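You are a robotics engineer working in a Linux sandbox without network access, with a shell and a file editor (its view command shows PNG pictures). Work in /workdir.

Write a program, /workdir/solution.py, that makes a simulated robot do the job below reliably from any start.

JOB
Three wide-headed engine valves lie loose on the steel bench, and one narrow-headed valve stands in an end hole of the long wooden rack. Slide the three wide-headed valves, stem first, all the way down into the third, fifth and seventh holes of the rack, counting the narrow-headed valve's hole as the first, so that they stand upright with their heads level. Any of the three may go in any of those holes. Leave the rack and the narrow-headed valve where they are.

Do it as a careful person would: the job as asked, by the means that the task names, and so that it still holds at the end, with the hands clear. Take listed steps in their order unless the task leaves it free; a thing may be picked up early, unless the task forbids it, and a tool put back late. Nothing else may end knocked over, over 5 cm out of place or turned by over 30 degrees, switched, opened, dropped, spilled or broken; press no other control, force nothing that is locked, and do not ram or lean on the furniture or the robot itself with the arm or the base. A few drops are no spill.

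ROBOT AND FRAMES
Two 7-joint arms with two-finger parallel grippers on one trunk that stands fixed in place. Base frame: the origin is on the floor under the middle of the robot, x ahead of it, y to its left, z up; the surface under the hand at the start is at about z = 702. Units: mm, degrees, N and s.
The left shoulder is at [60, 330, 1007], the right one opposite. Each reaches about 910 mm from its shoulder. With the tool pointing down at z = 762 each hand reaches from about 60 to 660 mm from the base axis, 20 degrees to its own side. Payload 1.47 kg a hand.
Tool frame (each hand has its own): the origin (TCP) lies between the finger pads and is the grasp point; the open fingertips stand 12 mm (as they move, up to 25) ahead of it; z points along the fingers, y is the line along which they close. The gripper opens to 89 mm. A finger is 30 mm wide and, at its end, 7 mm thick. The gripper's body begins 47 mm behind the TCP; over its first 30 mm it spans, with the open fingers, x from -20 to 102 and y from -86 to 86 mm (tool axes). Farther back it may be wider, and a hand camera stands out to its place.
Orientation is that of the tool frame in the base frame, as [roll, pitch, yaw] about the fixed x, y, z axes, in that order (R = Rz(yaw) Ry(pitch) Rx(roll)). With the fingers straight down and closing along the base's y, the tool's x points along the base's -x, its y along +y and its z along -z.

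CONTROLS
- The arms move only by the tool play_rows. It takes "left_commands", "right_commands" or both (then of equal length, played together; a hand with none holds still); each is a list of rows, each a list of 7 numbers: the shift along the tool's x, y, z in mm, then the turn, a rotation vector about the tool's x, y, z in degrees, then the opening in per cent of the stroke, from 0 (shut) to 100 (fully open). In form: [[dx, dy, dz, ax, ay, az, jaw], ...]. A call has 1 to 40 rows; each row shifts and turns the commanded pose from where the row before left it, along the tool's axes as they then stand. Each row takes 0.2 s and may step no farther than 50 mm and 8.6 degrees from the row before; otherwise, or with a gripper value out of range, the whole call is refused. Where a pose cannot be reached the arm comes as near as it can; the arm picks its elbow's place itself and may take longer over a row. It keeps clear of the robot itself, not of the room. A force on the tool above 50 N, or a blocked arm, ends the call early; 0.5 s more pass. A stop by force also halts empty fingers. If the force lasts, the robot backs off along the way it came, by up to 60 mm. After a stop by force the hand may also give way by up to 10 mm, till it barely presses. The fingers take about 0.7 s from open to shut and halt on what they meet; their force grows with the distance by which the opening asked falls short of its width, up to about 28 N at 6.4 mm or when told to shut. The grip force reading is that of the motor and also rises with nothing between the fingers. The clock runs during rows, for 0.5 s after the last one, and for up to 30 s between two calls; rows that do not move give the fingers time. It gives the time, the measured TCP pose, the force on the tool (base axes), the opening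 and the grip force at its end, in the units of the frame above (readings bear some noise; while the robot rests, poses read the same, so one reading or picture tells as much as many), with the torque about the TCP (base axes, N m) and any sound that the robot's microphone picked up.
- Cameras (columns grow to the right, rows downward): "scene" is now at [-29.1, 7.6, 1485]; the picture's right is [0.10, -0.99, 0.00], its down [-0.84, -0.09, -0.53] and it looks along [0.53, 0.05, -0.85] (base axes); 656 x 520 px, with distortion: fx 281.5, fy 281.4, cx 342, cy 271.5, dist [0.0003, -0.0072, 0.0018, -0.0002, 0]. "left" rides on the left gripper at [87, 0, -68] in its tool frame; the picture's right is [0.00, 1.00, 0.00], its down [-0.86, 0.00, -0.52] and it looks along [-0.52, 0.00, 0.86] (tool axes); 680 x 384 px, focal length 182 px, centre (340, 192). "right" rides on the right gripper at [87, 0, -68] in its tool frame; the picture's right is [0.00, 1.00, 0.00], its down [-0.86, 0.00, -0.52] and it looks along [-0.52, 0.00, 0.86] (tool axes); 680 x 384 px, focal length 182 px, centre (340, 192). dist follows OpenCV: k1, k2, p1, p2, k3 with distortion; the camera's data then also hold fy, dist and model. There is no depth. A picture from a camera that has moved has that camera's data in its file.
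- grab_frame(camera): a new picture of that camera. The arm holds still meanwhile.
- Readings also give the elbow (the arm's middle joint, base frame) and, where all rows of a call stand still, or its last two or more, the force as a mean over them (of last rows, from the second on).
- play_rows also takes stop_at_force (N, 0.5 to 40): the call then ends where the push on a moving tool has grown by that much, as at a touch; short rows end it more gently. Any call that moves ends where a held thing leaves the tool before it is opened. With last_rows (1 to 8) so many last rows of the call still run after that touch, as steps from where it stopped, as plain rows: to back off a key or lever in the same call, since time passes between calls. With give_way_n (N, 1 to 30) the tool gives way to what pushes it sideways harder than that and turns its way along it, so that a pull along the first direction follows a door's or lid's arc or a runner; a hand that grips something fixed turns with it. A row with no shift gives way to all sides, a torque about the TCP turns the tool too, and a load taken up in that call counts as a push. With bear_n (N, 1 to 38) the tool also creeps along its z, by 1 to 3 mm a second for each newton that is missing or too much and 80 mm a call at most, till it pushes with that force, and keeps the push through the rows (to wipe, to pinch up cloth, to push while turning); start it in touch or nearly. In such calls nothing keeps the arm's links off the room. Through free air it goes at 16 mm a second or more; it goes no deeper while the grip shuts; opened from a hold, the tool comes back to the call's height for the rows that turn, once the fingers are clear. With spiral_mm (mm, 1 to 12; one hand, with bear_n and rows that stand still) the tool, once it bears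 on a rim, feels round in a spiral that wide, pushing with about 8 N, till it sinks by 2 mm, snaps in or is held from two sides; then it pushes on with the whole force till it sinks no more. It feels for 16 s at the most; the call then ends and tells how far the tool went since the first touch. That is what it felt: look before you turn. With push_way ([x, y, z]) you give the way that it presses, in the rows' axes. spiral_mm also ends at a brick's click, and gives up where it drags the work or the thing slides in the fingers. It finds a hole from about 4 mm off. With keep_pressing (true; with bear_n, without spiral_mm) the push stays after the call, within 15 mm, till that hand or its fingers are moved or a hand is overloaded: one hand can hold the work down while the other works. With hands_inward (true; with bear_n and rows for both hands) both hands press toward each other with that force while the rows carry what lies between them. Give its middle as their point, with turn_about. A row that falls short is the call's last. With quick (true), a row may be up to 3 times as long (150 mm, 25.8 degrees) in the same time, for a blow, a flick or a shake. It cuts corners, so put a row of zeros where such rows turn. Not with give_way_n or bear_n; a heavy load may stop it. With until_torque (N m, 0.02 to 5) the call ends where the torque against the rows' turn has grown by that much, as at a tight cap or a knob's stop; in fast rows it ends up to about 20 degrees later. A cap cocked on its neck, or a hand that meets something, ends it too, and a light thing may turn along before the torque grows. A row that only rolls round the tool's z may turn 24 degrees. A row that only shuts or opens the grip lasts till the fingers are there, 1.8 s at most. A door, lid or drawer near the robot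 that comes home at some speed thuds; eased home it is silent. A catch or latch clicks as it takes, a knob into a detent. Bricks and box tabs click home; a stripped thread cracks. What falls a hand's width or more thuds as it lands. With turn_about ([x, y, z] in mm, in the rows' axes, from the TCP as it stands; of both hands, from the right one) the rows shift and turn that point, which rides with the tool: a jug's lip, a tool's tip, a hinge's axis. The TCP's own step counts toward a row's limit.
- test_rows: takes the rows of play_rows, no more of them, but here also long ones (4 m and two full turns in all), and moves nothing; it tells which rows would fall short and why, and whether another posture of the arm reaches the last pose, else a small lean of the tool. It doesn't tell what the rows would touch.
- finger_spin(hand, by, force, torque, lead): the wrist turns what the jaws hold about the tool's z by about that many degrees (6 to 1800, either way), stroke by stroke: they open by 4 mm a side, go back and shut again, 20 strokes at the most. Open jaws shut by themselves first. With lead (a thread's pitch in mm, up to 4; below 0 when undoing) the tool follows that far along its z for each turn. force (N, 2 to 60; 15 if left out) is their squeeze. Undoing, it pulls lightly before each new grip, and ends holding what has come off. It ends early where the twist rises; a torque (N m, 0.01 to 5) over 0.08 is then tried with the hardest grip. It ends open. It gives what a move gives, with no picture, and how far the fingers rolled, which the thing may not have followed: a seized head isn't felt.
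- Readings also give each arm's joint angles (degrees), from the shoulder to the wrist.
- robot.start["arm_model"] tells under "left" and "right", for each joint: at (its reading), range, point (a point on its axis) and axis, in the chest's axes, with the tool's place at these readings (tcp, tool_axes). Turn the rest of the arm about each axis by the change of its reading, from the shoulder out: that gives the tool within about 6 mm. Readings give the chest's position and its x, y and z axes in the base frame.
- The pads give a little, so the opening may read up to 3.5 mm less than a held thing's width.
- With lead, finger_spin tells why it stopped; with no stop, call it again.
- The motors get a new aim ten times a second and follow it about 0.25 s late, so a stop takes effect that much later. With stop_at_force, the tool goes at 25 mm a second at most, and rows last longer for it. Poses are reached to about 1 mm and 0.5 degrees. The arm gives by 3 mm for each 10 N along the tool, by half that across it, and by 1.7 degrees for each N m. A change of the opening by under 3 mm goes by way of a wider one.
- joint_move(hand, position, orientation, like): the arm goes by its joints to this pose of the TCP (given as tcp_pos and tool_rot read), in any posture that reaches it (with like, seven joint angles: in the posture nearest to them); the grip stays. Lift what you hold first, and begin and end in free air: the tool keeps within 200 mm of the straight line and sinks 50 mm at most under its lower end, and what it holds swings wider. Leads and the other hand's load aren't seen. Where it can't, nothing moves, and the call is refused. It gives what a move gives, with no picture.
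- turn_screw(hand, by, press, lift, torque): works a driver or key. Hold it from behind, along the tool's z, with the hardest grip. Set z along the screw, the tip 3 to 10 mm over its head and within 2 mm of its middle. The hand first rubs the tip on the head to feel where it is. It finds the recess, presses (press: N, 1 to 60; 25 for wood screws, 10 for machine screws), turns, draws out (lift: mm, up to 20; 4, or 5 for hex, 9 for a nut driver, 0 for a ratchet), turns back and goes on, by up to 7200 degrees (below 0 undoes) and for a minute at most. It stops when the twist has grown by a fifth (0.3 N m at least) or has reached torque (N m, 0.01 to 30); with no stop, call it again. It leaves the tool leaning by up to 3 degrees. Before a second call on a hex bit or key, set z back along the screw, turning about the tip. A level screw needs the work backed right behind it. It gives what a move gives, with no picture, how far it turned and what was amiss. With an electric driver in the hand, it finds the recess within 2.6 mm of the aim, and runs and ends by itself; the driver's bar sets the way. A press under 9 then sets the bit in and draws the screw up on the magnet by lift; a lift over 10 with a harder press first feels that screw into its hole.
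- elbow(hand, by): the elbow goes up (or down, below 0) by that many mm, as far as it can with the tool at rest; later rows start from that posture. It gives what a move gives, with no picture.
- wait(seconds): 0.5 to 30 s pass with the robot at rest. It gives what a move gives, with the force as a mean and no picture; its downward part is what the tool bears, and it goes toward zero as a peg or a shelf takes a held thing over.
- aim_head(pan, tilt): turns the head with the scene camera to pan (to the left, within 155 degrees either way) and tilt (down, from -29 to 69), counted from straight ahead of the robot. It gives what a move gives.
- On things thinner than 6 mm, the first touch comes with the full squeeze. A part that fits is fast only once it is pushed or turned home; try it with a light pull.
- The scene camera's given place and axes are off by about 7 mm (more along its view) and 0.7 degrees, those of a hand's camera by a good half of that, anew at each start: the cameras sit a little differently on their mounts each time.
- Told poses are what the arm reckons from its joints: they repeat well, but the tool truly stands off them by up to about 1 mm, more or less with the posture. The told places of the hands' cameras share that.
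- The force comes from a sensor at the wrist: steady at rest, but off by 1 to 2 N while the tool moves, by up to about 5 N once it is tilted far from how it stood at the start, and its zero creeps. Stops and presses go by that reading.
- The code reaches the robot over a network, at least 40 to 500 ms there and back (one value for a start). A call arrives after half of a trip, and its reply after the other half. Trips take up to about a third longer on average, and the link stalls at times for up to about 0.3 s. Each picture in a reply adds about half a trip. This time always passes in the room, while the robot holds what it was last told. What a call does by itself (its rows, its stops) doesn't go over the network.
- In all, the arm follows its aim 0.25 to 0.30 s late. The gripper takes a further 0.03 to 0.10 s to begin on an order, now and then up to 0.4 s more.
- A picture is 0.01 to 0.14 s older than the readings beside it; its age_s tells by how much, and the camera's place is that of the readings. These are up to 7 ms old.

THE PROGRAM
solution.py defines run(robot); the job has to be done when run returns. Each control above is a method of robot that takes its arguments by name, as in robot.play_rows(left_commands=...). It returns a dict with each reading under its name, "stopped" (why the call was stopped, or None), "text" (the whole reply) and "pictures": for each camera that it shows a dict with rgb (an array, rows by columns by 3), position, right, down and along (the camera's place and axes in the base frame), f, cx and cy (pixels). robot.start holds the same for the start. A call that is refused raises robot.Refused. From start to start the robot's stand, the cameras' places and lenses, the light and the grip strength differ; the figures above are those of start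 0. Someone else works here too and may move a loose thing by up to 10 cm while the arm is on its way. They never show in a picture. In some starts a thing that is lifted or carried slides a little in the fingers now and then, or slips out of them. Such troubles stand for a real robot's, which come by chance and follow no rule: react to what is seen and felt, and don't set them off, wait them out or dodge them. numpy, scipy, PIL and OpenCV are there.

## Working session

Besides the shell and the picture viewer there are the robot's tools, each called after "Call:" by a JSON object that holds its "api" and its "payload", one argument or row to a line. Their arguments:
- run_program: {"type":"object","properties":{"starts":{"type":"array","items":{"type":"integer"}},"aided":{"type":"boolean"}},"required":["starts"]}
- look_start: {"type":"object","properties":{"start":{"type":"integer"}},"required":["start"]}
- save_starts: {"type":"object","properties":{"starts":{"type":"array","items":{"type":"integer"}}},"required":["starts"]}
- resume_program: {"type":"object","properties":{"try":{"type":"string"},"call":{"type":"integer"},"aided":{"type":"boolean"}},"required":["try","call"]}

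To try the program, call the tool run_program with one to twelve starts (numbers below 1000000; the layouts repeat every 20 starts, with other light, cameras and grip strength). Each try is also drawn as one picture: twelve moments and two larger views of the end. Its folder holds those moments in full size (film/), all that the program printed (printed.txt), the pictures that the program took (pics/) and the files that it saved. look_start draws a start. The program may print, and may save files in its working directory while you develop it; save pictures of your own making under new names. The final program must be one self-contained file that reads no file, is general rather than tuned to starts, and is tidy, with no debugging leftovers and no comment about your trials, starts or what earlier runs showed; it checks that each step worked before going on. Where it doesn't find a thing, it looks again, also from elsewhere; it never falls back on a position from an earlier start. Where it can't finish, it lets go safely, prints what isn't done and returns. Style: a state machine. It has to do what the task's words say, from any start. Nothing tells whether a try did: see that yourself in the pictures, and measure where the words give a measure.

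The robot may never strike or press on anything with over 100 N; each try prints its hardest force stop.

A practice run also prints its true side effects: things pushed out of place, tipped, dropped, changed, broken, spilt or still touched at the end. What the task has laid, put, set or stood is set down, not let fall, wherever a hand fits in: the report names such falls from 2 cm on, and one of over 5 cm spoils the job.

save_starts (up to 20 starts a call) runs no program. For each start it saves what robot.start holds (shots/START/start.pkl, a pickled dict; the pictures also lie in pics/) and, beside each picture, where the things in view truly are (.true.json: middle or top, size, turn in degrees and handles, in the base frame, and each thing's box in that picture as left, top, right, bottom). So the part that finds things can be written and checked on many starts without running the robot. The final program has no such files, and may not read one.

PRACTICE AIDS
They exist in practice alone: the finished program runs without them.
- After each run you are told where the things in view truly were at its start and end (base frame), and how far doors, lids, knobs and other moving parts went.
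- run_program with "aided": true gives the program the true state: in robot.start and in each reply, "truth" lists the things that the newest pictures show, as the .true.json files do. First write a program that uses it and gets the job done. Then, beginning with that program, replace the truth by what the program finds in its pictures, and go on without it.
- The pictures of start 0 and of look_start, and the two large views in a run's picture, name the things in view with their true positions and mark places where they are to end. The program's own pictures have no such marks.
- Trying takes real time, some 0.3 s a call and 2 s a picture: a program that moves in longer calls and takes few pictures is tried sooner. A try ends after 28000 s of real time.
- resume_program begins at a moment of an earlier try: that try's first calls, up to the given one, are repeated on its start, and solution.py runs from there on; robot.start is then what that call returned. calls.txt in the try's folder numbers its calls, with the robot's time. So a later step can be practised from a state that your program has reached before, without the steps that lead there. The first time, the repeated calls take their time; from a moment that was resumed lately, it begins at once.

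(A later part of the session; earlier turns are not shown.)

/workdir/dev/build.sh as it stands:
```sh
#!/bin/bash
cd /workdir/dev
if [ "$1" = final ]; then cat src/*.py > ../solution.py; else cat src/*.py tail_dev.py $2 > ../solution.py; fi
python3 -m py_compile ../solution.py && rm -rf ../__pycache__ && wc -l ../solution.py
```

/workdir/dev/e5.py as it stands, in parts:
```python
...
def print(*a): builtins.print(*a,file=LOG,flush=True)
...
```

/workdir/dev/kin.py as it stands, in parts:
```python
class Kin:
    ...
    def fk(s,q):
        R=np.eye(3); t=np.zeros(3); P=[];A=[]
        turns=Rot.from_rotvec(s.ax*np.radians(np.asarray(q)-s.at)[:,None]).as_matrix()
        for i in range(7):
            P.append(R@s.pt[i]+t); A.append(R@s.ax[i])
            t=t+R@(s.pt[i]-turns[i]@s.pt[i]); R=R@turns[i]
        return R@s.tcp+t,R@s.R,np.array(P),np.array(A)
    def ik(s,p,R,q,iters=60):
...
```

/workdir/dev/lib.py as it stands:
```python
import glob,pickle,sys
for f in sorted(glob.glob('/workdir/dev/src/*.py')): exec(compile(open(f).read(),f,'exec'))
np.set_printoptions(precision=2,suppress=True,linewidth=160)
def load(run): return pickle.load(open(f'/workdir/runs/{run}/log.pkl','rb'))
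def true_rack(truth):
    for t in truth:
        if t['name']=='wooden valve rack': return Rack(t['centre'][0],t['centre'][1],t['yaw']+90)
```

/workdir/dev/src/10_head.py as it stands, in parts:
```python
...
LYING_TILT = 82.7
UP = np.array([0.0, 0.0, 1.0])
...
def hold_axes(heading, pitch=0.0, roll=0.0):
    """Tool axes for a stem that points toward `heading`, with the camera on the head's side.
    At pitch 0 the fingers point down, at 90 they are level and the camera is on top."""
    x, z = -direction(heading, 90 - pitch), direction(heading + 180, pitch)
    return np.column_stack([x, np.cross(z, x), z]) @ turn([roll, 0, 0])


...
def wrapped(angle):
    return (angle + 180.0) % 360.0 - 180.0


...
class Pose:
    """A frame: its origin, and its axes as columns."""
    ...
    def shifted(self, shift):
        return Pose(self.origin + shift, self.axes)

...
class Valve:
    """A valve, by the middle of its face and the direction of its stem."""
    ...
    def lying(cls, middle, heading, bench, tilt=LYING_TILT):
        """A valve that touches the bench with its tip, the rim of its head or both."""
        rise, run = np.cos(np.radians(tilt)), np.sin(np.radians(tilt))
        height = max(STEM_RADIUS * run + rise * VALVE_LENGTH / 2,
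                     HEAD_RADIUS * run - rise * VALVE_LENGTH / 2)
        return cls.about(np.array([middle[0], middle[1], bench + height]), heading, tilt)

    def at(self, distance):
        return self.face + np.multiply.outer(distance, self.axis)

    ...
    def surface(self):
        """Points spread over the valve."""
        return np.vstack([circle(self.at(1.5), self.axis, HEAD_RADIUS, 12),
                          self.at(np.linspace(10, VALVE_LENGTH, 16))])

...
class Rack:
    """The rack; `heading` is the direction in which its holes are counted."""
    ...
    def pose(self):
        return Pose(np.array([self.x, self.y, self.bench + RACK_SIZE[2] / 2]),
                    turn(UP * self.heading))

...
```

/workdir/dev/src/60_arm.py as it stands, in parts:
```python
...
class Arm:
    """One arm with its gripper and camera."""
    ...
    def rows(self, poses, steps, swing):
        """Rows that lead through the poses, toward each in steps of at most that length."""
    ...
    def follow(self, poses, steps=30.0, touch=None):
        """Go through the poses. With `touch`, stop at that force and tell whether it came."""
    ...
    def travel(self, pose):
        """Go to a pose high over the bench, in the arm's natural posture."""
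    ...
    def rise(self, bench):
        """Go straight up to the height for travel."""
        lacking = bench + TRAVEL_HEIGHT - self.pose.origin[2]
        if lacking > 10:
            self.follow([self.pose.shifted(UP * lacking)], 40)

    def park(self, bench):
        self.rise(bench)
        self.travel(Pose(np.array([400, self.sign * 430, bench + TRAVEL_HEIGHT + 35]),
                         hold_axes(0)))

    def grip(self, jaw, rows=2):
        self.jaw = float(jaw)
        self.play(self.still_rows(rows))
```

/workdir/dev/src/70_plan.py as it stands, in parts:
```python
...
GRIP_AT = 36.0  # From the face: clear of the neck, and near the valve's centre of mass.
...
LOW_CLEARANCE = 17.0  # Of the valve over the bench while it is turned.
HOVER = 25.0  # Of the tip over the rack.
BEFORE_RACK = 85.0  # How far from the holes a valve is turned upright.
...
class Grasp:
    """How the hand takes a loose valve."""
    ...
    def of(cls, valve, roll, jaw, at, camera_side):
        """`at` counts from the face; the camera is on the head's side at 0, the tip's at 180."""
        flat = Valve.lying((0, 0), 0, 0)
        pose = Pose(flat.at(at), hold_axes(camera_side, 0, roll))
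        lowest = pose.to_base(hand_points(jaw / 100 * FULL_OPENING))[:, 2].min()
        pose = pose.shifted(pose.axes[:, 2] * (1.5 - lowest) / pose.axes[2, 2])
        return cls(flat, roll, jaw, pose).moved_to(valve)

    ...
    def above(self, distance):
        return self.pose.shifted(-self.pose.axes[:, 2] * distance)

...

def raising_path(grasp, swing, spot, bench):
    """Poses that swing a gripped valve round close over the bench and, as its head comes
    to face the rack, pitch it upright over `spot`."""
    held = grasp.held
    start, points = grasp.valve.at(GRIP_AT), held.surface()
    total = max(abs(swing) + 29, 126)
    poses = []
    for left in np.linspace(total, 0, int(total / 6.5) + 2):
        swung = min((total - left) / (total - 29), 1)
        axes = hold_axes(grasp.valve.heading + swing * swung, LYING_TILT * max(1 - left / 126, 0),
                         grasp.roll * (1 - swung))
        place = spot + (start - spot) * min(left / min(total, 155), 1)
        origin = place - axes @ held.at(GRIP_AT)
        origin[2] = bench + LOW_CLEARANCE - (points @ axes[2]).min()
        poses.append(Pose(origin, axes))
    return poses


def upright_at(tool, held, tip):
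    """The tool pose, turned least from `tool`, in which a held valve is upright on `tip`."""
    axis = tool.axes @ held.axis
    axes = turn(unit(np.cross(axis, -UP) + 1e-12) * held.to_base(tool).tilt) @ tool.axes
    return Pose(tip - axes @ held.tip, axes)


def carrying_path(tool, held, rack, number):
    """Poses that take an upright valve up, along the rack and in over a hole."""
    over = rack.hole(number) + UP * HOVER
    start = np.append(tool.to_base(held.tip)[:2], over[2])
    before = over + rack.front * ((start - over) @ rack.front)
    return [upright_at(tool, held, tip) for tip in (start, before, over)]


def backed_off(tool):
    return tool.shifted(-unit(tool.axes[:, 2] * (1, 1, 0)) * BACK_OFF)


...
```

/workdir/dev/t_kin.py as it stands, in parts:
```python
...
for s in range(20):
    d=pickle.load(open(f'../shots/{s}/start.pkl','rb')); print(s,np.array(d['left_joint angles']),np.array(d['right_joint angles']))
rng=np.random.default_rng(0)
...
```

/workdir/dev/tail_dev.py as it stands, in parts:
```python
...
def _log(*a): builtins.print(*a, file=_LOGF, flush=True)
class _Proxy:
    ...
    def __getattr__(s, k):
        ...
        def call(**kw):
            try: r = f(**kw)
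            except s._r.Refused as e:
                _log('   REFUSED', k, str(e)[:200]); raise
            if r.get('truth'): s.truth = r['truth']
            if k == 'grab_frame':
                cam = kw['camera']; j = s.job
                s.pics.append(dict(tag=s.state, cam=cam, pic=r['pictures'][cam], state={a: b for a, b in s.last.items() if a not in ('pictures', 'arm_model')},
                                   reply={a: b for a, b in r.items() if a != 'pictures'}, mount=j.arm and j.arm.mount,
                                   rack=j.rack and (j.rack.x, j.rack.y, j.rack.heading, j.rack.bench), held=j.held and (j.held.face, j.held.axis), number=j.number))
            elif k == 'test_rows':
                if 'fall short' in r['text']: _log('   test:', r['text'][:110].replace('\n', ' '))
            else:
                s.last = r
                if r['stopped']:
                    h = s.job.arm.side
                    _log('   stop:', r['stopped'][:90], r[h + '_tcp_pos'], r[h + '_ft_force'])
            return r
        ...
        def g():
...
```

Call:
{"api": "run_program", "payload": {
  "starts": [3,6,8],
  "aided": true
}}

```text
start 3: the program ran to its end; ended at 692 s after 355 calls; force stops 0; side effects: valve on the floor; valve on the floor; picture: runs/012_start3/film.png
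truly, at the start (base frame, mm): inlet valve middle [354.0, 67.0, 714.0], turned -64.0 degrees; rack hole 3 top [480.0, 20.0, 710.0], turned 180.0 degrees; inlet valve middle [354.0, -53.0, 714.0], turned -64.0 degrees; rack hole 5 top [480.0, -76.0, 710.0], turned 180.0 degrees; inlet valve middle [354.0, -173.0, 714.0], turned -64.0 degrees; rack hole 7 top [480.0, -172.0, 710.0], turned 180.0 degrees; exhaust valve middle [480.0, 116.0, 775.0], turned 180.0 degrees; cam bearing cap middle [563.0, 109.0, 713.0], turned 179.0 degrees; cam bearing cap middle [567.0, 67.0, 713.0], turned 179.0 degrees; cam bearing cap middle [568.0, 151.0, 713.0], turned -179.0 degrees; cam bearing cap middle [565.0, 25.0, 713.0], turned 180.0 degrees; cam bearing cap middle [565.0, 193.0, 713.0], turned -178.0 degrees; valve stem seal middle [534.0, 246.0, 712.0], turned 180.0 degrees; wooden valve rack middle [480.0, -52.0, 727.0], turned 180.0 degrees; valve stem seal middle [565.0, 246.0, 712.0], turned 180.0 degrees; spring retainer middle [670.0, 92.0, 710.0], turned 180.0 degrees
truly, at the end (base frame, mm): inlet valve middle [481.0, 21.0, 775.0], turned 179.0 degrees; rack hole 3 top [480.0, 20.0, 710.0], turned -180.0 degrees; inlet valve middle [149.0, -482.0, 12.0], turned 40.0 degrees; rack hole 5 top [480.0, -76.0, 710.0], turned -180.0 degrees; inlet valve middle [55.0, -322.0, 12.0], turned 166.0 degrees; rack hole 7 top [480.0, -172.0, 710.0], turned -180.0 degrees; exhaust valve middle [480.0, 116.0, 775.0], turned -180.0 degrees; cam bearing cap middle [567.0, 67.0, 713.0], turned 179.0 degrees; cam bearing cap middle [565.0, 25.0, 713.0], turned 180.0 degrees; cam bearing cap middle [563.0, 109.0, 713.0], turned 179.0 degrees; cam bearing cap middle [568.0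, 151.0, 713.0], turned -179.0 degrees; wooden valve rack middle [480.0, -52.0, 727.0], turned -180.0 degrees; spring retainer middle [670.0, 92.0, 710.0], turned 180.0 degrees; spring retainer middle [668.0, 137.0, 710.0], turned 180.0 degrees; cam bearing cap middle [565.0, 193.0, 713.0], turned -178.0 degrees; spring retainer middle [710.0, 91.0, 710.0], turned 180.0 degrees
truly, parts that move: fourth valve guide slides from 0 (shut) to 1 (open) mm: 0 at the start, 0 to 0 on the way, 0 at the end; fifth valve guide slides from 0 (shut) to 1 (open) mm: 0 at the start, 0 to 0 on the way, 0 at the end; third valve guide slides from 0 (shut) to 1 (open) mm: 0 at the start, 0 to 0 on the way, 0 at the end; sixth valve guide slides from 0 (shut) to 1 (open) mm: 0 at the start, 0 to 0 on the way, 0 at the end; second valve guide slides from 0 (shut) to 1 (open) mm: 0 at the start, 0 to 0 on the way, 0 at the end
Not done: no valve stands in hole 5, 7; no loose valve was found that a hand can take.

start 6: the program ran to its end; ended at 1174 s after 516 calls; force stops 0; side effects: valve on the floor; picture: runs/012_start6/film.png
truly, at the start (base frame, mm): inlet valve middle [354.0, 67.0, 714.0], turned -64.0 degrees; rack hole 3 top [480.0, 20.0, 710.0], turned 180.0 degrees; inlet valve middle [354.0, -53.0, 714.0], turned -64.0 degrees; rack hole 5 top [480.0, -76.0, 710.0], turned 180.0 degrees; inlet valve middle [354.0, -173.0, 714.0], turned -64.0 degrees; rack hole 7 top [480.0, -172.0, 710.0], turned 180.0 degrees; exhaust valve middle [480.0, 116.0, 775.0], turned 180.0 degrees; cam bearing cap middle [567.0, 67.0, 713.0], turned 179.0 degrees; cam bearing cap middle [563.0, 109.0, 713.0], turned 179.0 degrees; cam bearing cap middle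 [565.0, 25.0, 713.0], turned 180.0 degrees; cam bearing cap middle [568.0, 151.0, 713.0], turned -179.0 degrees; wooden valve rack middle [480.0, -52.0, 727.0], turned 180.0 degrees; cam bearing cap middle [565.0, 193.0, 713.0], turned -178.0 degrees; spring retainer middle [670.0, 92.0, 710.0], turned 180.0 degrees; valve stem seal middle [534.0, 246.0, 712.0], turned 180.0 degrees; spring retainer middle [668.0, 137.0, 710.0], turned 180.0 degrees
truly, at the end (base frame, mm): inlet valve middle [481.0, 20.0, 775.0], turned -93.0 degrees; rack hole 3 top [480.0, 20.0, 710.0], turned 180.0 degrees; rack hole 5 top [480.0, -76.0, 710.0], turned 180.0 degrees; inlet valve middle [480.0, -172.0, 775.0], turned 136.0 degrees; rack hole 7 top [480.0, -172.0, 710.0], turned 180.0 degrees; exhaust valve middle [480.0, 116.0, 775.0], turned 180.0 degrees; cam bearing cap middle [567.0, 67.0, 713.0], turned 179.0 degrees; cam bearing cap middle [565.0, 25.0, 713.0], turned 180.0 degrees; cam bearing cap middle [563.0, 109.0, 713.0], turned 179.0 degrees; cam bearing cap middle [568.0, 151.0, 713.0], turned -179.0 degrees; wooden valve rack middle [480.0, -52.0, 727.0], turned 180.0 degrees; spring retainer middle [670.0, 92.0, 710.0], turned 180.0 degrees; spring retainer middle [668.0, 137.0, 710.0], turned 180.0 degrees; cam bearing cap middle [565.0, 193.0, 713.0], turned -178.0 degrees; spring retainer middle [710.0, 91.0, 710.0], turned 180.0 degrees; wire brush middle [530.0, 475.0, 722.0], turned -90.0 degrees
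truly, parts that move: fourth valve guide slides from 0 (shut) to 1 (open) mm: 0 at the start, 0 to 0 on the way, 0 at the end; second valve guide slides from 0 (shut) to 1 (open) mm: 0 at the start, 0 to 0 on the way, 0 at the end; third valve guide slides from 0 (shut) to 1 (open) mm: 0 at the start, 0 to 0 on the way, 0 at the end; fifth valve guide slides from 0 (shut) to 1 (open) mm: 0 at the start, 0 to 0 on the way, 0 at the end; sixth valve guide slides from 0 (shut) to 1 (open) mm: 0 at the start, 0 to 0 on the way, 0 at the end
Not done: no valve stands in hole 5; no loose valve was found that a hand can take.

start 8: the program ran to its end; ended at 1530 s after 669 calls; force stops 0; side effects: valve on the floor; picture: runs/012_start8/film.png
truly, at the start (base frame, mm): inlet valve middle [354.0, 117.0, 714.0], turned -64.0 degrees; rack hole 3 top [480.0, 70.0, 710.0], turned 180.0 degrees; inlet valve middle [354.0, -3.0, 714.0], turned -64.0 degrees; rack hole 5 top [480.0, -26.0, 710.0], turned 180.0 degrees; inlet valve middle [354.0, -123.0, 714.0], turned -64.0 degrees; rack hole 7 top [480.0, -122.0, 710.0], turned 180.0 degrees; exhaust valve middle [480.0, 166.0, 775.0], turned 180.0 degrees; wooden valve rack middle [480.0, -2.0, 727.0], turned 180.0 degrees; cam bearing cap middle [563.0, 159.0, 713.0], turned 179.0 degrees; cam bearing cap middle [567.0, 117.0, 713.0], turned 179.0 degrees; cream rag middle [752.0, -171.0, 838.0], its own corners [[763.0, -120.0, 820.0], [694.0, -145.0, 843.0], [739.0, -211.0, 815.0], [801.0, -175.0, 834.0]], 53% lying open; cam bearing cap middle [565.0, 75.0, 713.0], turned 180.0 degrees; cam bearing cap middle [568.0, 201.0, 713.0], turned -179.0 degrees; cam bearing cap middle [566.0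, 243.0, 713.0], turned -178.0 degrees; second valve guide middle [782.0, -219.0, 839.0], slid to 0.0 (shut 0.0, open 1.0); third valve guide middle [787.0, -268.0, 839.0], slid to 0.0 (shut 0.0, open 1.0)
truly, at the end (base frame, mm): rack hole 3 top [480.0, 70.0, 710.0], turned 180.0 degrees; inlet valve middle [479.0, -27.0, 775.0], turned 161.0 degrees; rack hole 5 top [480.0, -26.0, 710.0], turned 180.0 degrees; inlet valve middle [481.0, -121.0, 775.0], turned -124.0 degrees; rack hole 7 top [480.0, -122.0, 710.0], turned 180.0 degrees; exhaust valve middle [480.0, 166.0, 775.0], turned 180.0 degrees; cam bearing cap middle [567.0, 117.0, 713.0], turned 179.0 degrees; cam bearing cap middle [565.0, 75.0, 713.0], turned 180.0 degrees; cam bearing cap middle [563.0, 159.0, 713.0], turned 179.0 degrees; cam bearing cap middle [568.0, 201.0, 713.0], turned -179.0 degrees; wooden valve rack middle [480.0, -2.0, 727.0], turned 180.0 degrees; spring retainer middle [670.0, 142.0, 710.0], turned 180.0 degrees; spring retainer middle [668.0, 187.0, 710.0], turned 180.0 degrees; cam bearing cap middle [566.0, 243.0, 713.0], turned -178.0 degrees; spring retainer middle [710.0, 141.0, 710.0], turned 180.0 degrees; spring retainer middle [709.0, 190.0, 710.0], turned 180.0 degrees
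truly, parts that move: second valve guide slides from 0 (shut) to 1 (open) mm: 0 at the start, 0 to 0 on the way, 0 at the end; third valve guide slides from 0 (shut) to 1 (open) mm: 0 at the start, 0 to 0 on the way, 0 at the end; fifth valve guide slides from 0 (shut) to 1 (open) mm: 0 at the start, 0 to 0 on the way, 0 at the end; sixth valve guide slides from 0 (shut) to 1 (open) mm: 0 at the start, 0 to 0 on the way, 0 at the end; fourth valve guide slides from 0 (shut) to 1 (open) mm: 0 at the start, 0 to 0 on the way, 0 at the end; seventh valve guide slides from 0 (shut) to 1 (open) mm: 0 at the start, 0 to 0 on the way, 0 at the end
Not done: no valve stands in hole 3; the valve is no longer where it was seen.
```

```bash
cd /workdir; cat > /tmp/d.py <<'E'
import sys,re,pickle,glob
for d in sorted(glob.glob(f'/workdir/runs/{sys.argv[1]}_start*')):
    L=pickle.load(open(d+'/log.pkl','rb')); print('==',d[-12:]); lines=open(d+'/log.txt').read().split('\n'); 
    last=''
    for i,l in enumerate(lines):
        if 'inspect>GRASP' in l: last=l
        if 'INDUCED' in l or 'left the tool' in l:
            m=next((re.search(r'survey>\w+ p(\d+)',x) for x in lines[i:] if 'survey>' in x),None)
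            vs=[(tuple(int(c) for c in t['centre']),t['tilt']) for t in L[int(m[1])]['reply']['truth'] if t['name']=='inlet valve' and not 770<t['centre'][2]<780] if m else ''
            print(re.sub(r'inspect>GRASP p\S+ cpu\d+|true.*|jaw \S+','',last)[:70],'|',l.strip()[8:70].replace('from the end; ',''),'->',vs)
E
python3 /tmp/d.py 012; for s in 3 6 8; do echo == $s;  grep -E 'TROUBLE|INDIRECT|move_into|Traceback|stop:' runs/012_start$s/log.txt | grep -v -E 'induced|80.\..\]' | cut -c1-140 | head -22; done
```

```text
== s/012_start3
35  [ 351.7 -175.4] h1 t83 direct roll 0  hole 7  | at 6 opening 7.6 tcp [ 375.  -173.4  815.3] -> [((354, 67, 714), 83), ((354, -53, 714), 83), ((356, -173, 714), 83)]
85  [ 354.6 -174. ] h1 t83 direct roll 0  hole 7  | at 6 opening 0.0 tcp [ 376.  -171.8  814.2] -> [((354, 67, 714), 83), ((354, -53, 714), 83), ((55, -322, 12), 83)]
149  [352.3 -54.8] h2 t83 direct roll 0  hole 7  | at 10 opening 0.0 tcp [367.1 -51.9 808.1] -> [((354, 67, 714), 83), ((307, -56, 714), 83), ((55, -322, 12), 83)]
214  [306.6 -57.9] h104 t83 direct roll 0  hole 7  | at 9 opening 0.0 tcp [362.1 -82.6 810.3] -> [((354, 67, 714), 83), ((342, -85, 714), 83), ((55, -322, 12), 83)]
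275  [342.6 -86. ] h151 t83 direct roll 0  hole 7  | at 10 opening 0.0 tcp [377.3 -97.4 808.3] -> [((354, 67, 714), 83), ((348, -114, 714), 83), ((55, -322, 12), 83)]
336  [ 348.6 -115.1] h144 t83 direct roll 0  hole 7  | at 10 opening 0.0 tcp [ 379.  -128.4  807.8] -> [((354, 67, 714), 83), ((291, -192, 714), 83), ((55, -322, 12), 83)]
396  [ 292. -194.] h90 t83 direct roll 0  hole 7  | at 11 opening 0.0 tcp [ 346.6 -218.8  805.1] -> [((354, 67, 714), 83), ((149, -482, 12), 83), ((55, -322, 12), 83)]
== s/012_start6
32  [ 353.7 -173.8] h2 t83 direct roll 0  hole 7  | at 7 opening 0.0 tcp [ 373.4 -171.4  813.3] -> [((354, 67, 714), 83), ((354, -53, 714), 83), ((31, -377, 12), 83)]
98  [353.5 -53.5] h2 t83 direct roll 0  hole 7  | at 6 opening 7.5 tcp [375.3 -51.7 814.8] -> [((354, 67, 714), 83), ((31, -377, 12), 83)]
282  [352.3  67.5] h2 t83 direct roll 0  hole 3  | at 6 opening 0.0 tcp [375.4  64.5 813.8] -> [((419, 77, 738), 60), ((31, -377, 12), 83)]
492  [354.3  66.1] h-102 t83 direct roll 0  hole 5  | at 6 opening 0.0 tcp [379.3   9.4 816.1] -> [((409, 23, 738), 60), ((31, -377, 12), 83)]
711  [351.3   5.7] h-170 t83 direct roll 0  hole 3  | at 11 opening 0.0 tcp [380.5  39.1 804.7] -> [((318, 76, 714), 83), ((31, -377, 12), 83)]
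789  [319.3  77.1] h-131 t83 direct roll 0  hole 3  | at 6 opening 8.1 tcp [376.1  96.8 814.4] -> [((315, 75, 714), 83), ((31, -377, 12), 83)]
884  [315.9  75.6] h-131 t83 direct roll 0  hole 3  | at 9 opening 0.0 tcp [368.   95.5 809.5] -> [((325, 1, 714), 83), ((31, -377, 12), 83)]
== s/012_start8
36  [ 353.6 -123.9] h1 t83 direct roll 0  hole 7  | at 8 opening 0.0 tcp [ 370.8 -121.3  812.6] -> [((354, 117, 714), 83), ((354, -3, 714), 83), ((299, -134, 714), 83)]
72  [ 299.5 -134.4] h108 t83 direct roll 0  hole 7  | at 8 opening 0.0 tcp [ 364.  -159.3  812.9] -> [((354, 117, 714), 83), ((354, -3, 714), 83), ((353, -117, 714), 83)]
108  [ 353.9 -116.8] h174 t83 direct roll 0  hole 7  | at 6 opening 7.7 tcp [ 382.7 -116.4  815.2] -> [((354, 117, 714), 83), ((354, -3, 714), 83)]
188  [353.2  -3.3] h2 t83 direct roll 0  hole 5  | at 7 opening 0.0 tcp [367.2 -36.2 809.3] -> [((354, 117, 714), 83), ((230, -265, 12), 83)]
266  [353.8 116.7] h2 t83 direct roll 0  hole 5  | at 10 opening 0.0 tcp [366.9  47.9 808.2] -> [((354, 67, 714), 83), ((230, -265, 12), 83)]
348  [355.7  66.3] h142 t83 direct roll 0  hole 5  | at 6 opening 0.0 tcp [382.8 -33.5 815.3] -> [((394, -21, 738), 60), ((230, -265, 12), 83)]
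581  [354.3 -23.5] h-165 t83 direct roll 0  hole 5  | at 9 opening 0.0 tcp [382.7 -48.8 811.1] -> [((357, -26, 714), 83), ((230, -265, 12), 83)]
== 3
52 turn_upright TROUBLE the arm fell short of its aim pics 7-6
54 recover TROUBLE the arm fell short of its aim pics 7-6
   stop: stopped in row 4 (left hand): the force on the tool changed by as much as was asked; the c [322.5, -176.9, 742.8] [-0.1, 0.5, 0.6]
605 choose TROUBLE no loose valve was found that a hand can take pics 73-72
649 choose TROUBLE no loose valve was found that a hand can take pics 79-78
692 choose TROUBLE no loose valve was found that a hand can take pics 85-84
== 6
   stop: stopped in row 28 (left hand): the force on the tool changed by as much as was asked; the  [454.1, -165.3, 814.5] [-0.4, 0.1, 0.9]
425 inspect>GRASP p48-50 cpu6 [437.5  79.3] h-170 t48 INDIRECT roll 0 jaw 36.0 hole 5 true [419.0, 77.0, 738.0] t60
448 move_into_open>SURVEY p51-50 cpu0 
634 inspect>GRASP p70-71 cpu5 [412.5  24.9] h-169 t60 INDIRECT roll 0 jaw 36.0 hole 3 true [409.0, 23.0, 738.0] t60
656 move_into_open>SURVEY p72-71 cpu0 
812 turn_upright TROUBLE the arm fell short of its aim pics 87-86
   stop: stopped in row 5 (right hand): the force on the tool changed by as much as was asked; the  [338.7, 99.2, 740.0] [0.9, 0.0, 0.2]
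1069 choose TROUBLE no loose valve was found that a hand can take pics 118-117
1121 choose TROUBLE no loose valve was found that a hand can take pics 124-123
1174 choose TROUBLE no loose valve was found that a hand can take pics 130-129
== 8
   stop: stopped in row 29 (left hand): the force on the tool changed by as much as was asked; the  [456.8, -114.9, 814.4] [0.0, -0.1, 0.6]
428 inspect TROUBLE the valve is no longer where it was seen pics 47-47
493 inspect>GRASP p54-54 cpu2 [396.7 -22.2] h161 t60 INDIRECT roll 0 jaw 36.0 hole 5 true [394.0, -21.0, 738.0] t60
515 move_into_open>SURVEY p55-54 cpu0 
1117 inspect TROUBLE the valve is no longer where it was seen pics 131-131
1303 inspect TROUBLE the valve is no longer where it was seen pics 154-154
1367 inspect TROUBLE the valve is no longer where it was seen pics 161-161
1432 inspect TROUBLE the valve is no longer where it was seen pics 168-168
```

```bash
cd /workdir; sed -n 24,36p runs/012_start3/calls.txt | cut -c1-260; cat dev/t_kin2.py | head -40; python3 - <<'E'
import pickle,numpy as np
s=pickle.load(open('/workdir/shots/0/start.pkl','rb'))
m=s['arm_model']['left']
for k in m: print(k,np.round(np.array(m[k],float),2).tolist())
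E
```

```text
24 36.9 s test_rows
25 38.2 s play_rows
26 41.6 s play_rows
27 41.7 s grab_frame
28 43.2 s play_rows
29 49.5 s play_rows
30 51.3 s play_rows
31 52.3 s play_rows
32 53.5 s play_rows
33 61.4 s play_rows
34 62.8 s play_rows
35 63.9 s play_rows
36 65.1 s play_rows
exec(open('base.py').read()); exec(open('kin.py').read())
np.set_printoptions(precision=0,suppress=True,linewidth=150)
st=pickle.load(open('../shots/0/start.pkl','rb'))
K={h:Kin(st['arm_model'][h],st['chest position'],st['chest axes']) for h in('left','right')}
rng=np.random.default_rng(0)
def sols(h,p,R,n=40):
    k=K[h]; out=[]
    for i in range(n):
        q,e=k.ik(np.array(p,float),R,rng.uniform(k.lim[:,0],k.lim[:,1]))
        if e<1e-3 and not any(abs(q-o).max()<25 for o in out): out.append(q)
    return sorted(out,key=lambda q:-k.fk(q)[2][3][2])
def show(t,h,p,R):
    print(t,h,p)
    for q in sols(h,p,R)[:4]: print('   ',q,round(K[h].margin(q)),K[h].fk(q)[2][3])
show('obs','left',(480,170,900),tool_axes(-90,45))
show('obs','right',(480,-320,900),tool_axes(90,45))
show('gr','left',(340,-173,732),tool_axes(0,41,True))
show('gr','left',(340,-53,732),tool_axes(0,41,True))
show('gr','right',(340,67,732),tool_axes(0,41,True))
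show('ins','left',(480,-172,800),tool_axes(0,41))
at [126.25, -37.05, -94.17, 105.85, -38.5, 74.91, -137.31]
range [[-175.0, 175.0], [-116.0, 118.0], [-175.0, 175.0], [-3.0, 181.0], [-175.0, 175.0], [-95.0, 178.0], [-175.0, 175.0]]
point [[60.0, 330.0, 0.0], [60.0, 330.0, 0.0], [164.4, 472.4, 233.9], [208.4, 443.9, 231.6], [495.7, 244.3, 201.0], [495.7, 244.3, 201.0], [551.6, 192.7, 104.0]]
axis [[0.0, 0.0, -1.0], [0.81, -0.59, 0.0], [-0.36, -0.49, -0.8], [0.41, 0.68, -0.6], [-0.71, 0.65, 0.26], [0.68, 0.73, 0.0], [-0.0, -0.0, 1.0]]
slides [0.0, 0.0, 0.0, 0.0, 0.0, 0.0, 0.0]
tcp [551.7, 192.8, -45.8]
tool_axes [[-1.0, 0.0, -0.0], [0.0, 1.0, 0.0], [0.0, 0.0, -1.0]]
```

```bash
cd /workdir/dev; python3 - <<'E'
p='src/70_plan.py'; s=open(p).read()
a=s.index('def raising_path'); b=s.index('def upright_at')
s=s[:a]+'''def raising_path(grasp, spot, first_swing, last_swing, bench):
    """Poses that swing a gripped valve round close over the bench, pitch it upright over
    `spot` and swing the hand on to face the rack. The valve is pitched alongside the rack:
    if it falls, it falls neither against the rack nor toward the bench's edge."""
    held, heading = grasp.held, grasp.valve.heading
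    points = held.surface()
    stages = np.array([(*grasp.valve.at(GRIP_AT)[:2], heading, 0, grasp.roll),
                       (*spot[:2], heading + first_swing, 0, 0),
                       (*spot[:2], heading + first_swing, LYING_TILT, 0),
                       (*spot[:2], heading + first_swing + last_swing, LYING_TILT, 0)])
    places = [stages[0]]
    for start, end in zip(stages, stages[1:]):
        count = int(np.linalg.norm((end - start) / (16, 16, 8, 8, 8))) + 1
        places += list(np.linspace(start, end, count + 1)[1:])
    poses = []
    for x, y, *angles in places:
        axes = hold_axes(*angles)
        origin = np.array([x, y, 0]) - axes @ held.at(GRIP_AT)
        origin[2] = bench + LOW_CLEARANCE - (points @ axes[2]).min()
        poses.append(Pose(origin, axes))
    return poses


'''+s[b:]
open('/tmp/plan_new.py','w').write(s)
E
cat > t_kin3.py <<'E'
exec(open('/workdir/dev/lib.py').read()); exec(open('/tmp/plan_new.py').read()); Rot=Rotation; exec(open('/workdir/dev/kin.py').read())
np.set_printoptions(precision=0,suppress=True,linewidth=150)
st=pickle.load(open('../shots/0/start.pkl','rb'))
K=Kin(st['arm_model']['left'],st['chest position'],st['chest axes'])
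rack=Rack(480,-52,270)
for vy,sy in((-173,-173),(-53,-53),(-53,-130)):
    v=Valve.lying((354,vy),2,702); g=Grasp.of(v,0,36,36,0)
    path=raising_path(g,np.array([380,sy,0]),98,65,702)
    q=np.array([50,10,10,120,0,60,wrapped(2-140)],float)
    q,e=K.ik(g.above(240).origin,g.pose.axes,q)
    print('--',vy,sy,len(path))
    for i,p in enumerate([g.pose,*path]):
        q,e=K.ik(p.origin,p.axes,q,20); P=K.fk(q)[2]
        if i%3==0 or i==len(path): print(i,q,'e%.3f'%e,'wrist',P[4],'d',round(np.linalg.norm(P[4]-P[0])),'elbow',P[3])
E
python3 t_kin3.py; grep -h 'turn_upright>' ../runs/010_start{0,2,5}/log.txt | cut -c1-100
```

```text
-- -173 -173 34
0 [ 39.  43.  26. 103. -27.  41. -98.] e0.000 wrist [311. -99. 975.] d 498 elbow [ 228.  166. 1190.]
3 [ 34.  43.  31. 102. -30.  44. -82.] e0.000 wrist [321. -99. 992.] d 502 elbow [ 237.  177. 1192.]
6 [ 36.  43.  28. 100. -27.  44. -63.] e0.000 wrist [330. -99. 992.] d 507 elbow [ 234.  174. 1191.]
9 [ 39.  42.  24.  99. -23.  44. -44.] e0.000 wrist [ 338. -100.  992.] d 512 elbow [ 228.  168. 1191.]
12 [ 42.  42.  19.  97. -19.  43. -25.] e0.000 wrist [ 345. -102.  992.] d 518 elbow [ 223.  161. 1190.]
15 [ 40.  38.  18. 105. -14.  32. -14.] e0.000 wrist [343. -71. 989.] d 491 elbow [ 218.  175. 1206.]
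18 [ 23.  33.  31. 124.  -9.   1. -25.] e0.000 wrist [316.   7. 965.] d 414 elbow [ 232.  226. 1227.]
21 [  5.  46.  45. 133. -18. -28. -32.] e0.000 wrist [298.  60. 907.] d 373 elbow [ 292.  273. 1185.]
24 [ -4.  69.  47. 131. -37. -48. -41.] e0.000 wrist [285.  78. 823.] d 384 elbow [ 348.  311. 1079.]
27 [  2.  81.  52. 130. -25. -69. -56.] e0.000 wrist [215.  39. 805.] d 387 elbow [ 353.  280. 1019.]
30 [ 26.  77.  47. 121.   2. -93. -45.] e0.000 wrist [153. -30. 794.] d 429 elbow [ 307.  168. 1040.]
33 [106.  67. -27. 111.  72. -58.   4.] e0.000 wrist [136. -68. 772.] d 469 elbow [   5.   46. 1077.]
34 [108.  71. -29. 100.  89. -55.  -9.] e0.000 wrist [ 121. -116.  772.] d 508 elbow [  -6.   44. 1058.]
-- -53 -53 34
0 [  41.   26.   14.  129.  -13.   26. -113.] e0.000 wrist [293.  15. 975.] d 393 elbow [ 184.  207. 1248.]
3 [ 27.  26.  26. 128. -22.  31. -92.] e0.000 wrist [308.  18. 992.] d 399 elbow [ 201.  231. 1250.]
6 [ 27.  27.  26. 126. -22.  31. -71.] e0.000 wrist [319.  17. 992.] d 406 elbow [ 206.  231. 1247.]
9 [ 29.  27.  22. 124. -19.  32. -52.] e0.000 wrist [328.  16. 992.] d 413 elbow [ 205.  226. 1245.]
12 [ 33.  27.  18. 123. -16.  32. -33.] e0.000 wrist [336.  14. 992.] d 420 elbow [ 203.  219. 1244.]
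15 [ 30.  25.  18. 128.  -9.  22. -26.] e0.000 wrist [330.  41. 990.] d 395 elbow [ 197.  233. 1253.]
18 [ -6.  26.  51. 143.   9.  -4. -51.] e0.000 wrist [292. 104. 976.] d 325 elbow [ 223.  306. 1255.]
21 [-30.  51.  64. 151.  -8. -25. -61.] e0.000 wrist [275. 160. 928.] d 286 elbow [ 294.  410. 1173.]
24 [-36.  75.  51. 147. -48. -36. -53.] e0.000 wrist [275. 193. 835.] d 307 elbow [ 321.  467. 1051.]
27 [-25.  83.  48. 148. -40. -64. -64.] e0.000 wrist [210. 155. 814.] d 301 elbow [ 345.  417. 1005.]
30 [ -9.  97.  57. 144. -23. -94. -77.] e0.000 wrist [143.  72. 830.] d 323 elbow [351. 332. 942.]
33 [  5. 117.  72. 131. -24. -95. -91.] e0.525 wrist [ 96. -20. 851.] d 384 elbow [310. 259. 861.]
34 [ 12. 118.  77. 125. -25. -95. -92.] e0.702 wrist [ 83. -50. 858.] d 409 elbow [298. 229. 859.]
-- -53 -130 35
0 [  41.   26.   14.  129.  -13.   26. -113.] e0.000 wrist [293.  15. 975.] d 393 elbow [ 184.  207. 1248.]
3 [ 28.  27.  26. 126. -23.  32. -92.] e0.000 wrist [309.   7. 992.] d 408 elbow [ 204.  226. 1246.]
6 [ 29.  30.  26. 121. -23.  34. -71.] e0.000 wrist [320.  -9. 992.] d 428 elbow [ 213.  218. 1237.]
9 [ 33.  32.  22. 116. -20.  35. -53.] e0.000 wrist [330. -26. 992.] d 447 elbow [ 214.  205. 1229.]
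12 [ 38.  34.  18. 111. -17.  37. -34.] e0.000 wrist [338. -44. 992.] d 466 elbow [ 213.  191. 1221.]
15 [ 42.  36.  14. 106. -13.  39. -16.] e0.000 wrist [347. -62. 992.] d 486 elbow [ 211.  176. 1212.]
18 [ 25.  29.  27. 127.  -4.   8. -29.] e0.000 wrist [316.  22. 979.] d 402 elbow [ 214.  231. 1242.]
21 [ -3.  40.  51. 139.  -7. -20. -41.] e0.000 wrist [292.  81. 936.] d 348 elbow [ 276.  300. 1210.]
24 [-13.  63.  52. 140. -30. -41. -46.] e0.000 wrist [281. 115. 860.] d 342 elbow [ 338.  353. 1112.]
27 [-11.  80.  49. 137. -39. -59. -53.] e0.000 wrist [244. 102. 802.] d 358 elbow [ 357.  349. 1024.]
30 [  3.  88.  56. 134. -16. -87. -64.] e0.000 wrist [164.  29. 814.] d 372 elbow [351. 269. 990.]
33 [ 73.  58.   2. 124.  44. -86.   0.] e0.000 wrist [149.   1. 771.] d 414 elbow [ 141.   65. 1117.]
35 [111.  68. -30. 113.  83. -55.   2.] e0.000 wrist [124. -59. 771.] d 459 elbow [ -17.   50. 1074.]
47 turn_upright>CARRY p7-6 cpu0  J [  45   45   37  122 -126   93  151]
100 turn_upright>CARRY p15-14 cpu0  J [  17   46   54  146 -137  106  153]
190 turn_upright>CARRY p28-27 cpu0  J [  16   49   56  144 -139  108  150]
48 turn_upright>CARRY p7-6 cpu0  J [  33   45   45  133 -130   99  152]
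101 turn_upright>CARRY p15-14 cpu0  J [  11   53   58  147 -144  111  147]
176 turn_upright>CARRY p27-26 cpu0  J [  32   45   46  134 -131  100  152]
59 turn_upright>CARRY p7-6 cpu0  J [  33   45   45  133 -130   98  152]
121 turn_upright>CARRY p15-14 cpu0  J [  12   52   58  147 -142  111  148]
212 turn_upright>CARRY p27-26 cpu0  J [  32   44   46  134 -130   99  152]
```

```bash
cd /workdir/dev; python3 - <<'E'
p='src/70_plan.py'; s=open(p).read()
a=s.index('def raising_path'); b=s.index('def upright_at')
s=s[:a]+'''def raising_path(grasp, spot, swing, last_swing, bench):
    """Poses that swing a gripped valve round close over the bench and pitch it upright over
    `spot`. Only once its head is over the fingers does the hand swing on to face the rack,
    so that a valve that falls does not glance off the rack and roll away."""
    held, heading = grasp.held, grasp.valve.heading
    points = held.surface()
    stages = np.array([(*grasp.valve.at(GRIP_AT)[:2], heading, 0, grasp.roll),
                       (*spot[:2], heading + swing, 0, 0),
                       (*spot[:2], heading + swing, CAPTIVE_PITCH, 0),
                       (*spot[:2], heading + swing + last_swing, LYING_TILT, 0)])
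    places = [stages[0]]
    for start, end in zip(stages, stages[1:]):
        count = int(np.linalg.norm((end - start) / (20, 20, 8, 8, 8))) + 1
        places += list(np.linspace(start, end, count + 1)[1:])
    poses = []
    for x, y, *angles in places:
        axes = hold_axes(*angles)
        origin = np.array([x, y, 0]) - axes @ held.at(GRIP_AT)
        origin[2] = bench + LOW_CLEARANCE - (points @ axes[2]).min()
        poses.append(Pose(origin, axes))
    return poses


'''+s[b:]
s=s.replace("HOVER = 25.0","CAPTIVE_PITCH = 66.0  # From which on the head would catch on the fingers.\nHOVER = 25.0")
open(p,'w').write(s)
E
cat > x_map.py <<'E'

def run(robot):
    np.set_printoptions(precision=0, suppress=True, linewidth=200)
    rack = Rack(480, -52, 270); arm = Arm(robot, 'left'); Arm(robot, 'right').park(702)
    arm.grip(36)
    for vy, hole in ((-173, 7), (-53, 5), (-3, 4)):
        v = Valve.lying((354, vy), 2, 702); g = Grasp.of(v, 0, 36, 36, 0)
        arm.travel(g.above(240)); arm.follow([g.above(75)], 35)
        _log('valve', vy, arm.reading['left_joint angles'])
        for sy in sorted({vy, max(vy - 70, -220), max(vy - 140, -220)}):
            for h1 in (105, 115, 125, 135):
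                path = raising_path(g, np.array([372, sy, 0]), h1 - 2, 165 - h1, 702)
                carry = carrying_path(path[-1], g.held, rack, hole); seat = carry[-1].shifted(-UP * 67)
                test = [g.pose, *path[::2], path[-1], *carry, seat, backed_off(seat)]
                text = robot.test_rows(left_commands=arm.rows(test, np.inf, np.inf))['text']
                _log(' ', sy, h1, len(test), text[text.find('fall short'):][:130] if 'fall short' in text else 'ok')
        if vy != -3:
            for h1 in (115, 125, 135):
                sy = max(vy - 70, -220)
                path = [p.shifted(UP * 60) for p in raising_path(g, np.array([372, sy, 0]), h1 - 2, 165 - h1, 702)]
                n = len(path); _log('  played', h1, n)
                try:
                    for a, b in ((0, n - 15), (n - 15, n - 11), (n - 11, n - 6), (n - 6, n)):
                        t = arm.reading['clock']; arm.follow(path[a:b]); _log('     ', b - a, round(arm.reading['clock'] - t, 1), np.array(arm.reading['left_joint angles']), np.array(arm.reading['left_elbow']))
                except Trouble as e: _log('     ', e, np.array(arm.reading['left_joint angles']))
                arm.rise(702); arm.travel(g.above(240)); arm.follow([g.above(75)], 35)
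        arm.rise(702)
E
./build.sh dev x_map.py
```

```text
1567 ../solution.py
```

Call:
{"api": "run_program", "payload": {
  "starts": [3],
  "aided": true
}}

```text
start 3: the program ran to its end; ended at 145 s after 95 calls; force stops 0; side effects: none; picture: runs/013_start3/film.png
truly, at the start (base frame, mm): inlet valve middle [354.0, 67.0, 714.0], turned -64.0 degrees; rack hole 3 top [480.0, 20.0, 710.0], turned 180.0 degrees; inlet valve middle [354.0, -53.0, 714.0], turned -64.0 degrees; rack hole 5 top [480.0, -76.0, 710.0], turned 180.0 degrees; inlet valve middle [354.0, -173.0, 714.0], turned -64.0 degrees; rack hole 7 top [480.0, -172.0, 710.0], turned 180.0 degrees; exhaust valve middle [480.0, 116.0, 775.0], turned 180.0 degrees; cam bearing cap middle [563.0, 109.0, 713.0], turned 179.0 degrees; cam bearing cap middle [567.0, 67.0, 713.0], turned 179.0 degrees; cam bearing cap middle [568.0, 151.0, 713.0], turned -179.0 degrees; cam bearing cap middle [565.0, 25.0, 713.0], turned 180.0 degrees; cam bearing cap middle [565.0, 193.0, 713.0], turned -178.0 degrees; valve stem seal middle [534.0, 246.0, 712.0], turned 180.0 degrees; wooden valve rack middle [480.0, -52.0, 727.0], turned 180.0 degrees; valve stem seal middle [565.0, 246.0, 712.0], turned 180.0 degrees; spring retainer middle [670.0, 92.0, 710.0], turned 180.0 degrees
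truly, at the end (base frame, mm): inlet valve middle [354.0, 67.0, 714.0], turned -64.0 degrees; rack hole 3 top [480.0, 20.0, 710.0], turned 180.0 degrees; inlet valve middle [354.0, -53.0, 714.0], turned -64.0 degrees; rack hole 5 top [480.0, -76.0, 710.0], turned 180.0 degrees; inlet valve middle [354.0, -173.0, 714.0], turned -64.0 degrees; rack hole 7 top [480.0, -172.0, 710.0], turned 180.0 degrees; exhaust valve middle [480.0, 116.0, 775.0], turned 180.0 degrees; wooden valve rack middle [480.0, -52.0, 727.0], turned 180.0 degrees; cam bearing cap middle [565.0, 25.0, 713.0], turned 180.0 degrees; cam bearing cap middle [567.0, 67.0, 713.0], turned 179.0 degrees; cam bearing cap middle [563.0, 109.0, 713.0], turned 179.0 degrees; cam bearing cap middle [568.0, 151.0, 713.0], turned -179.0 degrees; wire hook middle [560.0, -625.0, 704.0], turned -155.0 degrees; cam bearing cap middle [565.0, 193.0, 713.0], turned -178.0 degrees; valve stem seal middle [534.0, 246.0, 712.0], turned 180.0 degrees; valve stem seal middle [565.0, 246.0, 712.0], turned 180.0 degrees
truly, parts that move: fourth valve guide slides from 0 (shut) to 1 (open) mm: 0 at the start, 0 to 0 on the way, 0 at the end; fifth valve guide slides from 0 (shut) to 1 (open) mm: 0 at the start, 0 to 0 on the way, 0 at the end; third valve guide slides from 0 (shut) to 1 (open) mm: 0 at the start, 0 to 0 on the way, 0 at the end; sixth valve guide slides from 0 (shut) to 1 (open) mm: 0 at the start, 0 to 0 on the way, 0 at the end; second valve guide slides from 0 (shut) to 1 (open) mm: 0 at the start, 0 to 0 on the way, 0 at the end
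```

```bash
cd /workdir; cut -c1-150 runs/013_start3/log.txt
```

```text
valve -173 [55.3, 30.7, 7.9, 103.7, -5.8, 46.1, -111.9]
  -220 105 23 ok
  -220 115 23 ok
  -220 125 23 ok
  -220 135 23 ok
  -173 105 23 fall short: row 17, 18, 23 (row 17: the arm would meet the robot's body; short by 1.0 mm and 5.0 degrees; another posture of the a
  -173 115 23 ok
  -173 125 23 ok
  -173 135 23 ok
  played 115 32
      17 5.3 [ 72.  37. -15.  94.  14.  44. -13.] [ 138.  127. 1210.]
      4 1.9 [ 58.  24.   7. 122.  31.  -3. -33.] [ 144.  184. 1252.]
      5 2.0 [ 26.  47.  45. 130.  14. -60. -36.] [ 260.  192. 1179.]
      6 2.2 [ 62.  68.  33.  86.  54. -92. -40.] [ 172.   63. 1075.]
  played 125 32
      17 4.5 [ 72.  43. -16.  84.  13.  55.  -2.] [ 147.  110. 1187.]
      4 2.0 [ 78.  26. -16. 118.  14.   8.  -3.] [ 111.  162. 1248.]
      5 2.0 [ 66.  34.  -1. 131.  12. -52.  -3.] [ 146.  140. 1219.]
      6 2.3 [ 86.  61.  -2.  90.  77. -72. -28.] [  80.   49. 1102.]
  played 135 32
      17 4.4 [ 74.  42. -17.  86.  14.  54.  -0.] [ 140.  110. 1191.]
      4 1.9 [ 84.  30. -23. 110.  11.  21.  11.] [ 101.  145. 1237.]
      5 2.0 [105.  38. -40. 130.  14. -32.  21.] [  38.  117. 1214.]
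      6 2.5 [111.  69. -36.  89. 102. -50. -28.] [ -16.   49. 1070.]
valve -53 [48.2, 14.4, 7.3, 129.0, -2.9, 36.8, -120.4]
  -193 105 24 fall short: row 18, 19, 24 (row 18: the arm would meet the robot's body; short by 2.0 mm and 12.0 degrees; another posture of the 
  -193 115 24 ok
  -193 125 24 ok
  -193 135 24 ok
  -123 105 23 fall short: row 17, 18, 23 (row 17: the arm would meet the robot's body; short by 1.0 mm and 4.0 degrees; another posture of the a
  -123 115 23 fall short: row 18, 23 (row 18: the arm would meet the robot's body; short by 1.0 mm and 7.0 degrees; another posture of the arm r
  -123 125 23 ok
  -123 135 24 ok
  -53 105 23 fall short: row 18, 23 (row 18: the arm would meet the robot's body; short by 1.0 mm and 8.0 degrees; another posture of the arm r
  -53 115 23 fall short: row 18, 23 (row 18: the arm would meet the robot's body; short by 1.0 mm and 7.0 degrees; another posture of the arm r
  -53 125 23 fall short: row 18, 23 (row 18: the arm would meet the robot's body; short by 1.0 mm and 5.0 degrees; another posture of the arm r
  -53 135 23 ok
  played 115 32
      17 5.8 [ 64.  23.  -9. 117.   8.  34. -16.] [ 138.  189. 1257.]
      4 2.0 [ 23.  16.  40. 136.  53.  -8. -62.] [ 158.  252. 1277.]
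      5 2.1 [ -6.  65.  70. 147.  11. -69. -63.] [ 336.  311. 1116.]
      6 2.2 [ 59.  55.  26. 116.  57. -95. -20.] [ 179.   90. 1136.]
  played 125 32
      17 4.5 [ 65.  28. -11. 109.   7.  44.  -5.] [ 145.  169. 1243.]
      4 1.8 [ 65.  13.  -8. 136.  10.   1.  -7.] [ 117.  226. 1280.]
      5 2.0 [ 44.  29.  14. 148.   3. -63.  -7.] [ 186.  193. 1239.]
      6 2.3 [ 71.  51.  12. 118.  64. -86. -15.] [ 134.   80. 1150.]
  played 135 33
      18 4.6 [ 66.  27. -12. 110.   7.  44.  -2.] [ 142.  171. 1245.]
      4 1.9 [ 75.  16. -18. 130.  -1.  13.  14.] [ 110.  211. 1275.]
      5 2.0 [109.  32. -50. 148.   2. -44.  28.] [  40.  144. 1239.]
      6 2.5 [119.  61. -38. 121.  85. -50.  -1.] [ -47.   74. 1114.]
valve -3 [56.3, 8.2, -4.7, 137.6, 1.2, 34.2, -127.3]
  -143 105 24 fall short: row 18, 19, 24 (row 18: the arm would meet the robot's body; short by 2.0 mm and 12.0 degrees; another posture of the 
  -143 115 24 ok
  -143 125 24 ok
  -143 135 24 ok
  -73 105 23 fall short: row 18, 23 (row 18: the arm would meet the robot's body; short by 1.0 mm and 8.0 degrees; another posture of the arm r
  -73 115 23 fall short: row 18, 23 (row 18: the arm would meet the robot's body; short by 1.0 mm and 7.0 degrees; another posture of the arm r
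  -73 125 23 ok
  -73 135 24 ok
  -3 105 23 fall short: row 17, 18, 19, 20, 21, 22, 23 (row 17: joint 2, 6 at its end (1 is at the shoulder); short by 5.0 mm and 16.0 degrees
  -3 115 23 fall short: row 17, 18, 19, 20, 21, 22, 23 (row 17: joint 2, 6 at its end (1 is at the shoulder); short by 4.0 mm and 18.0 degrees
  -3 125 23 fall short: row 18, 23 (row 18: the arm would meet the robot's body; short by 2.0 mm and 9.0 degrees; another posture of the arm r
  -3 135 23 ok
```

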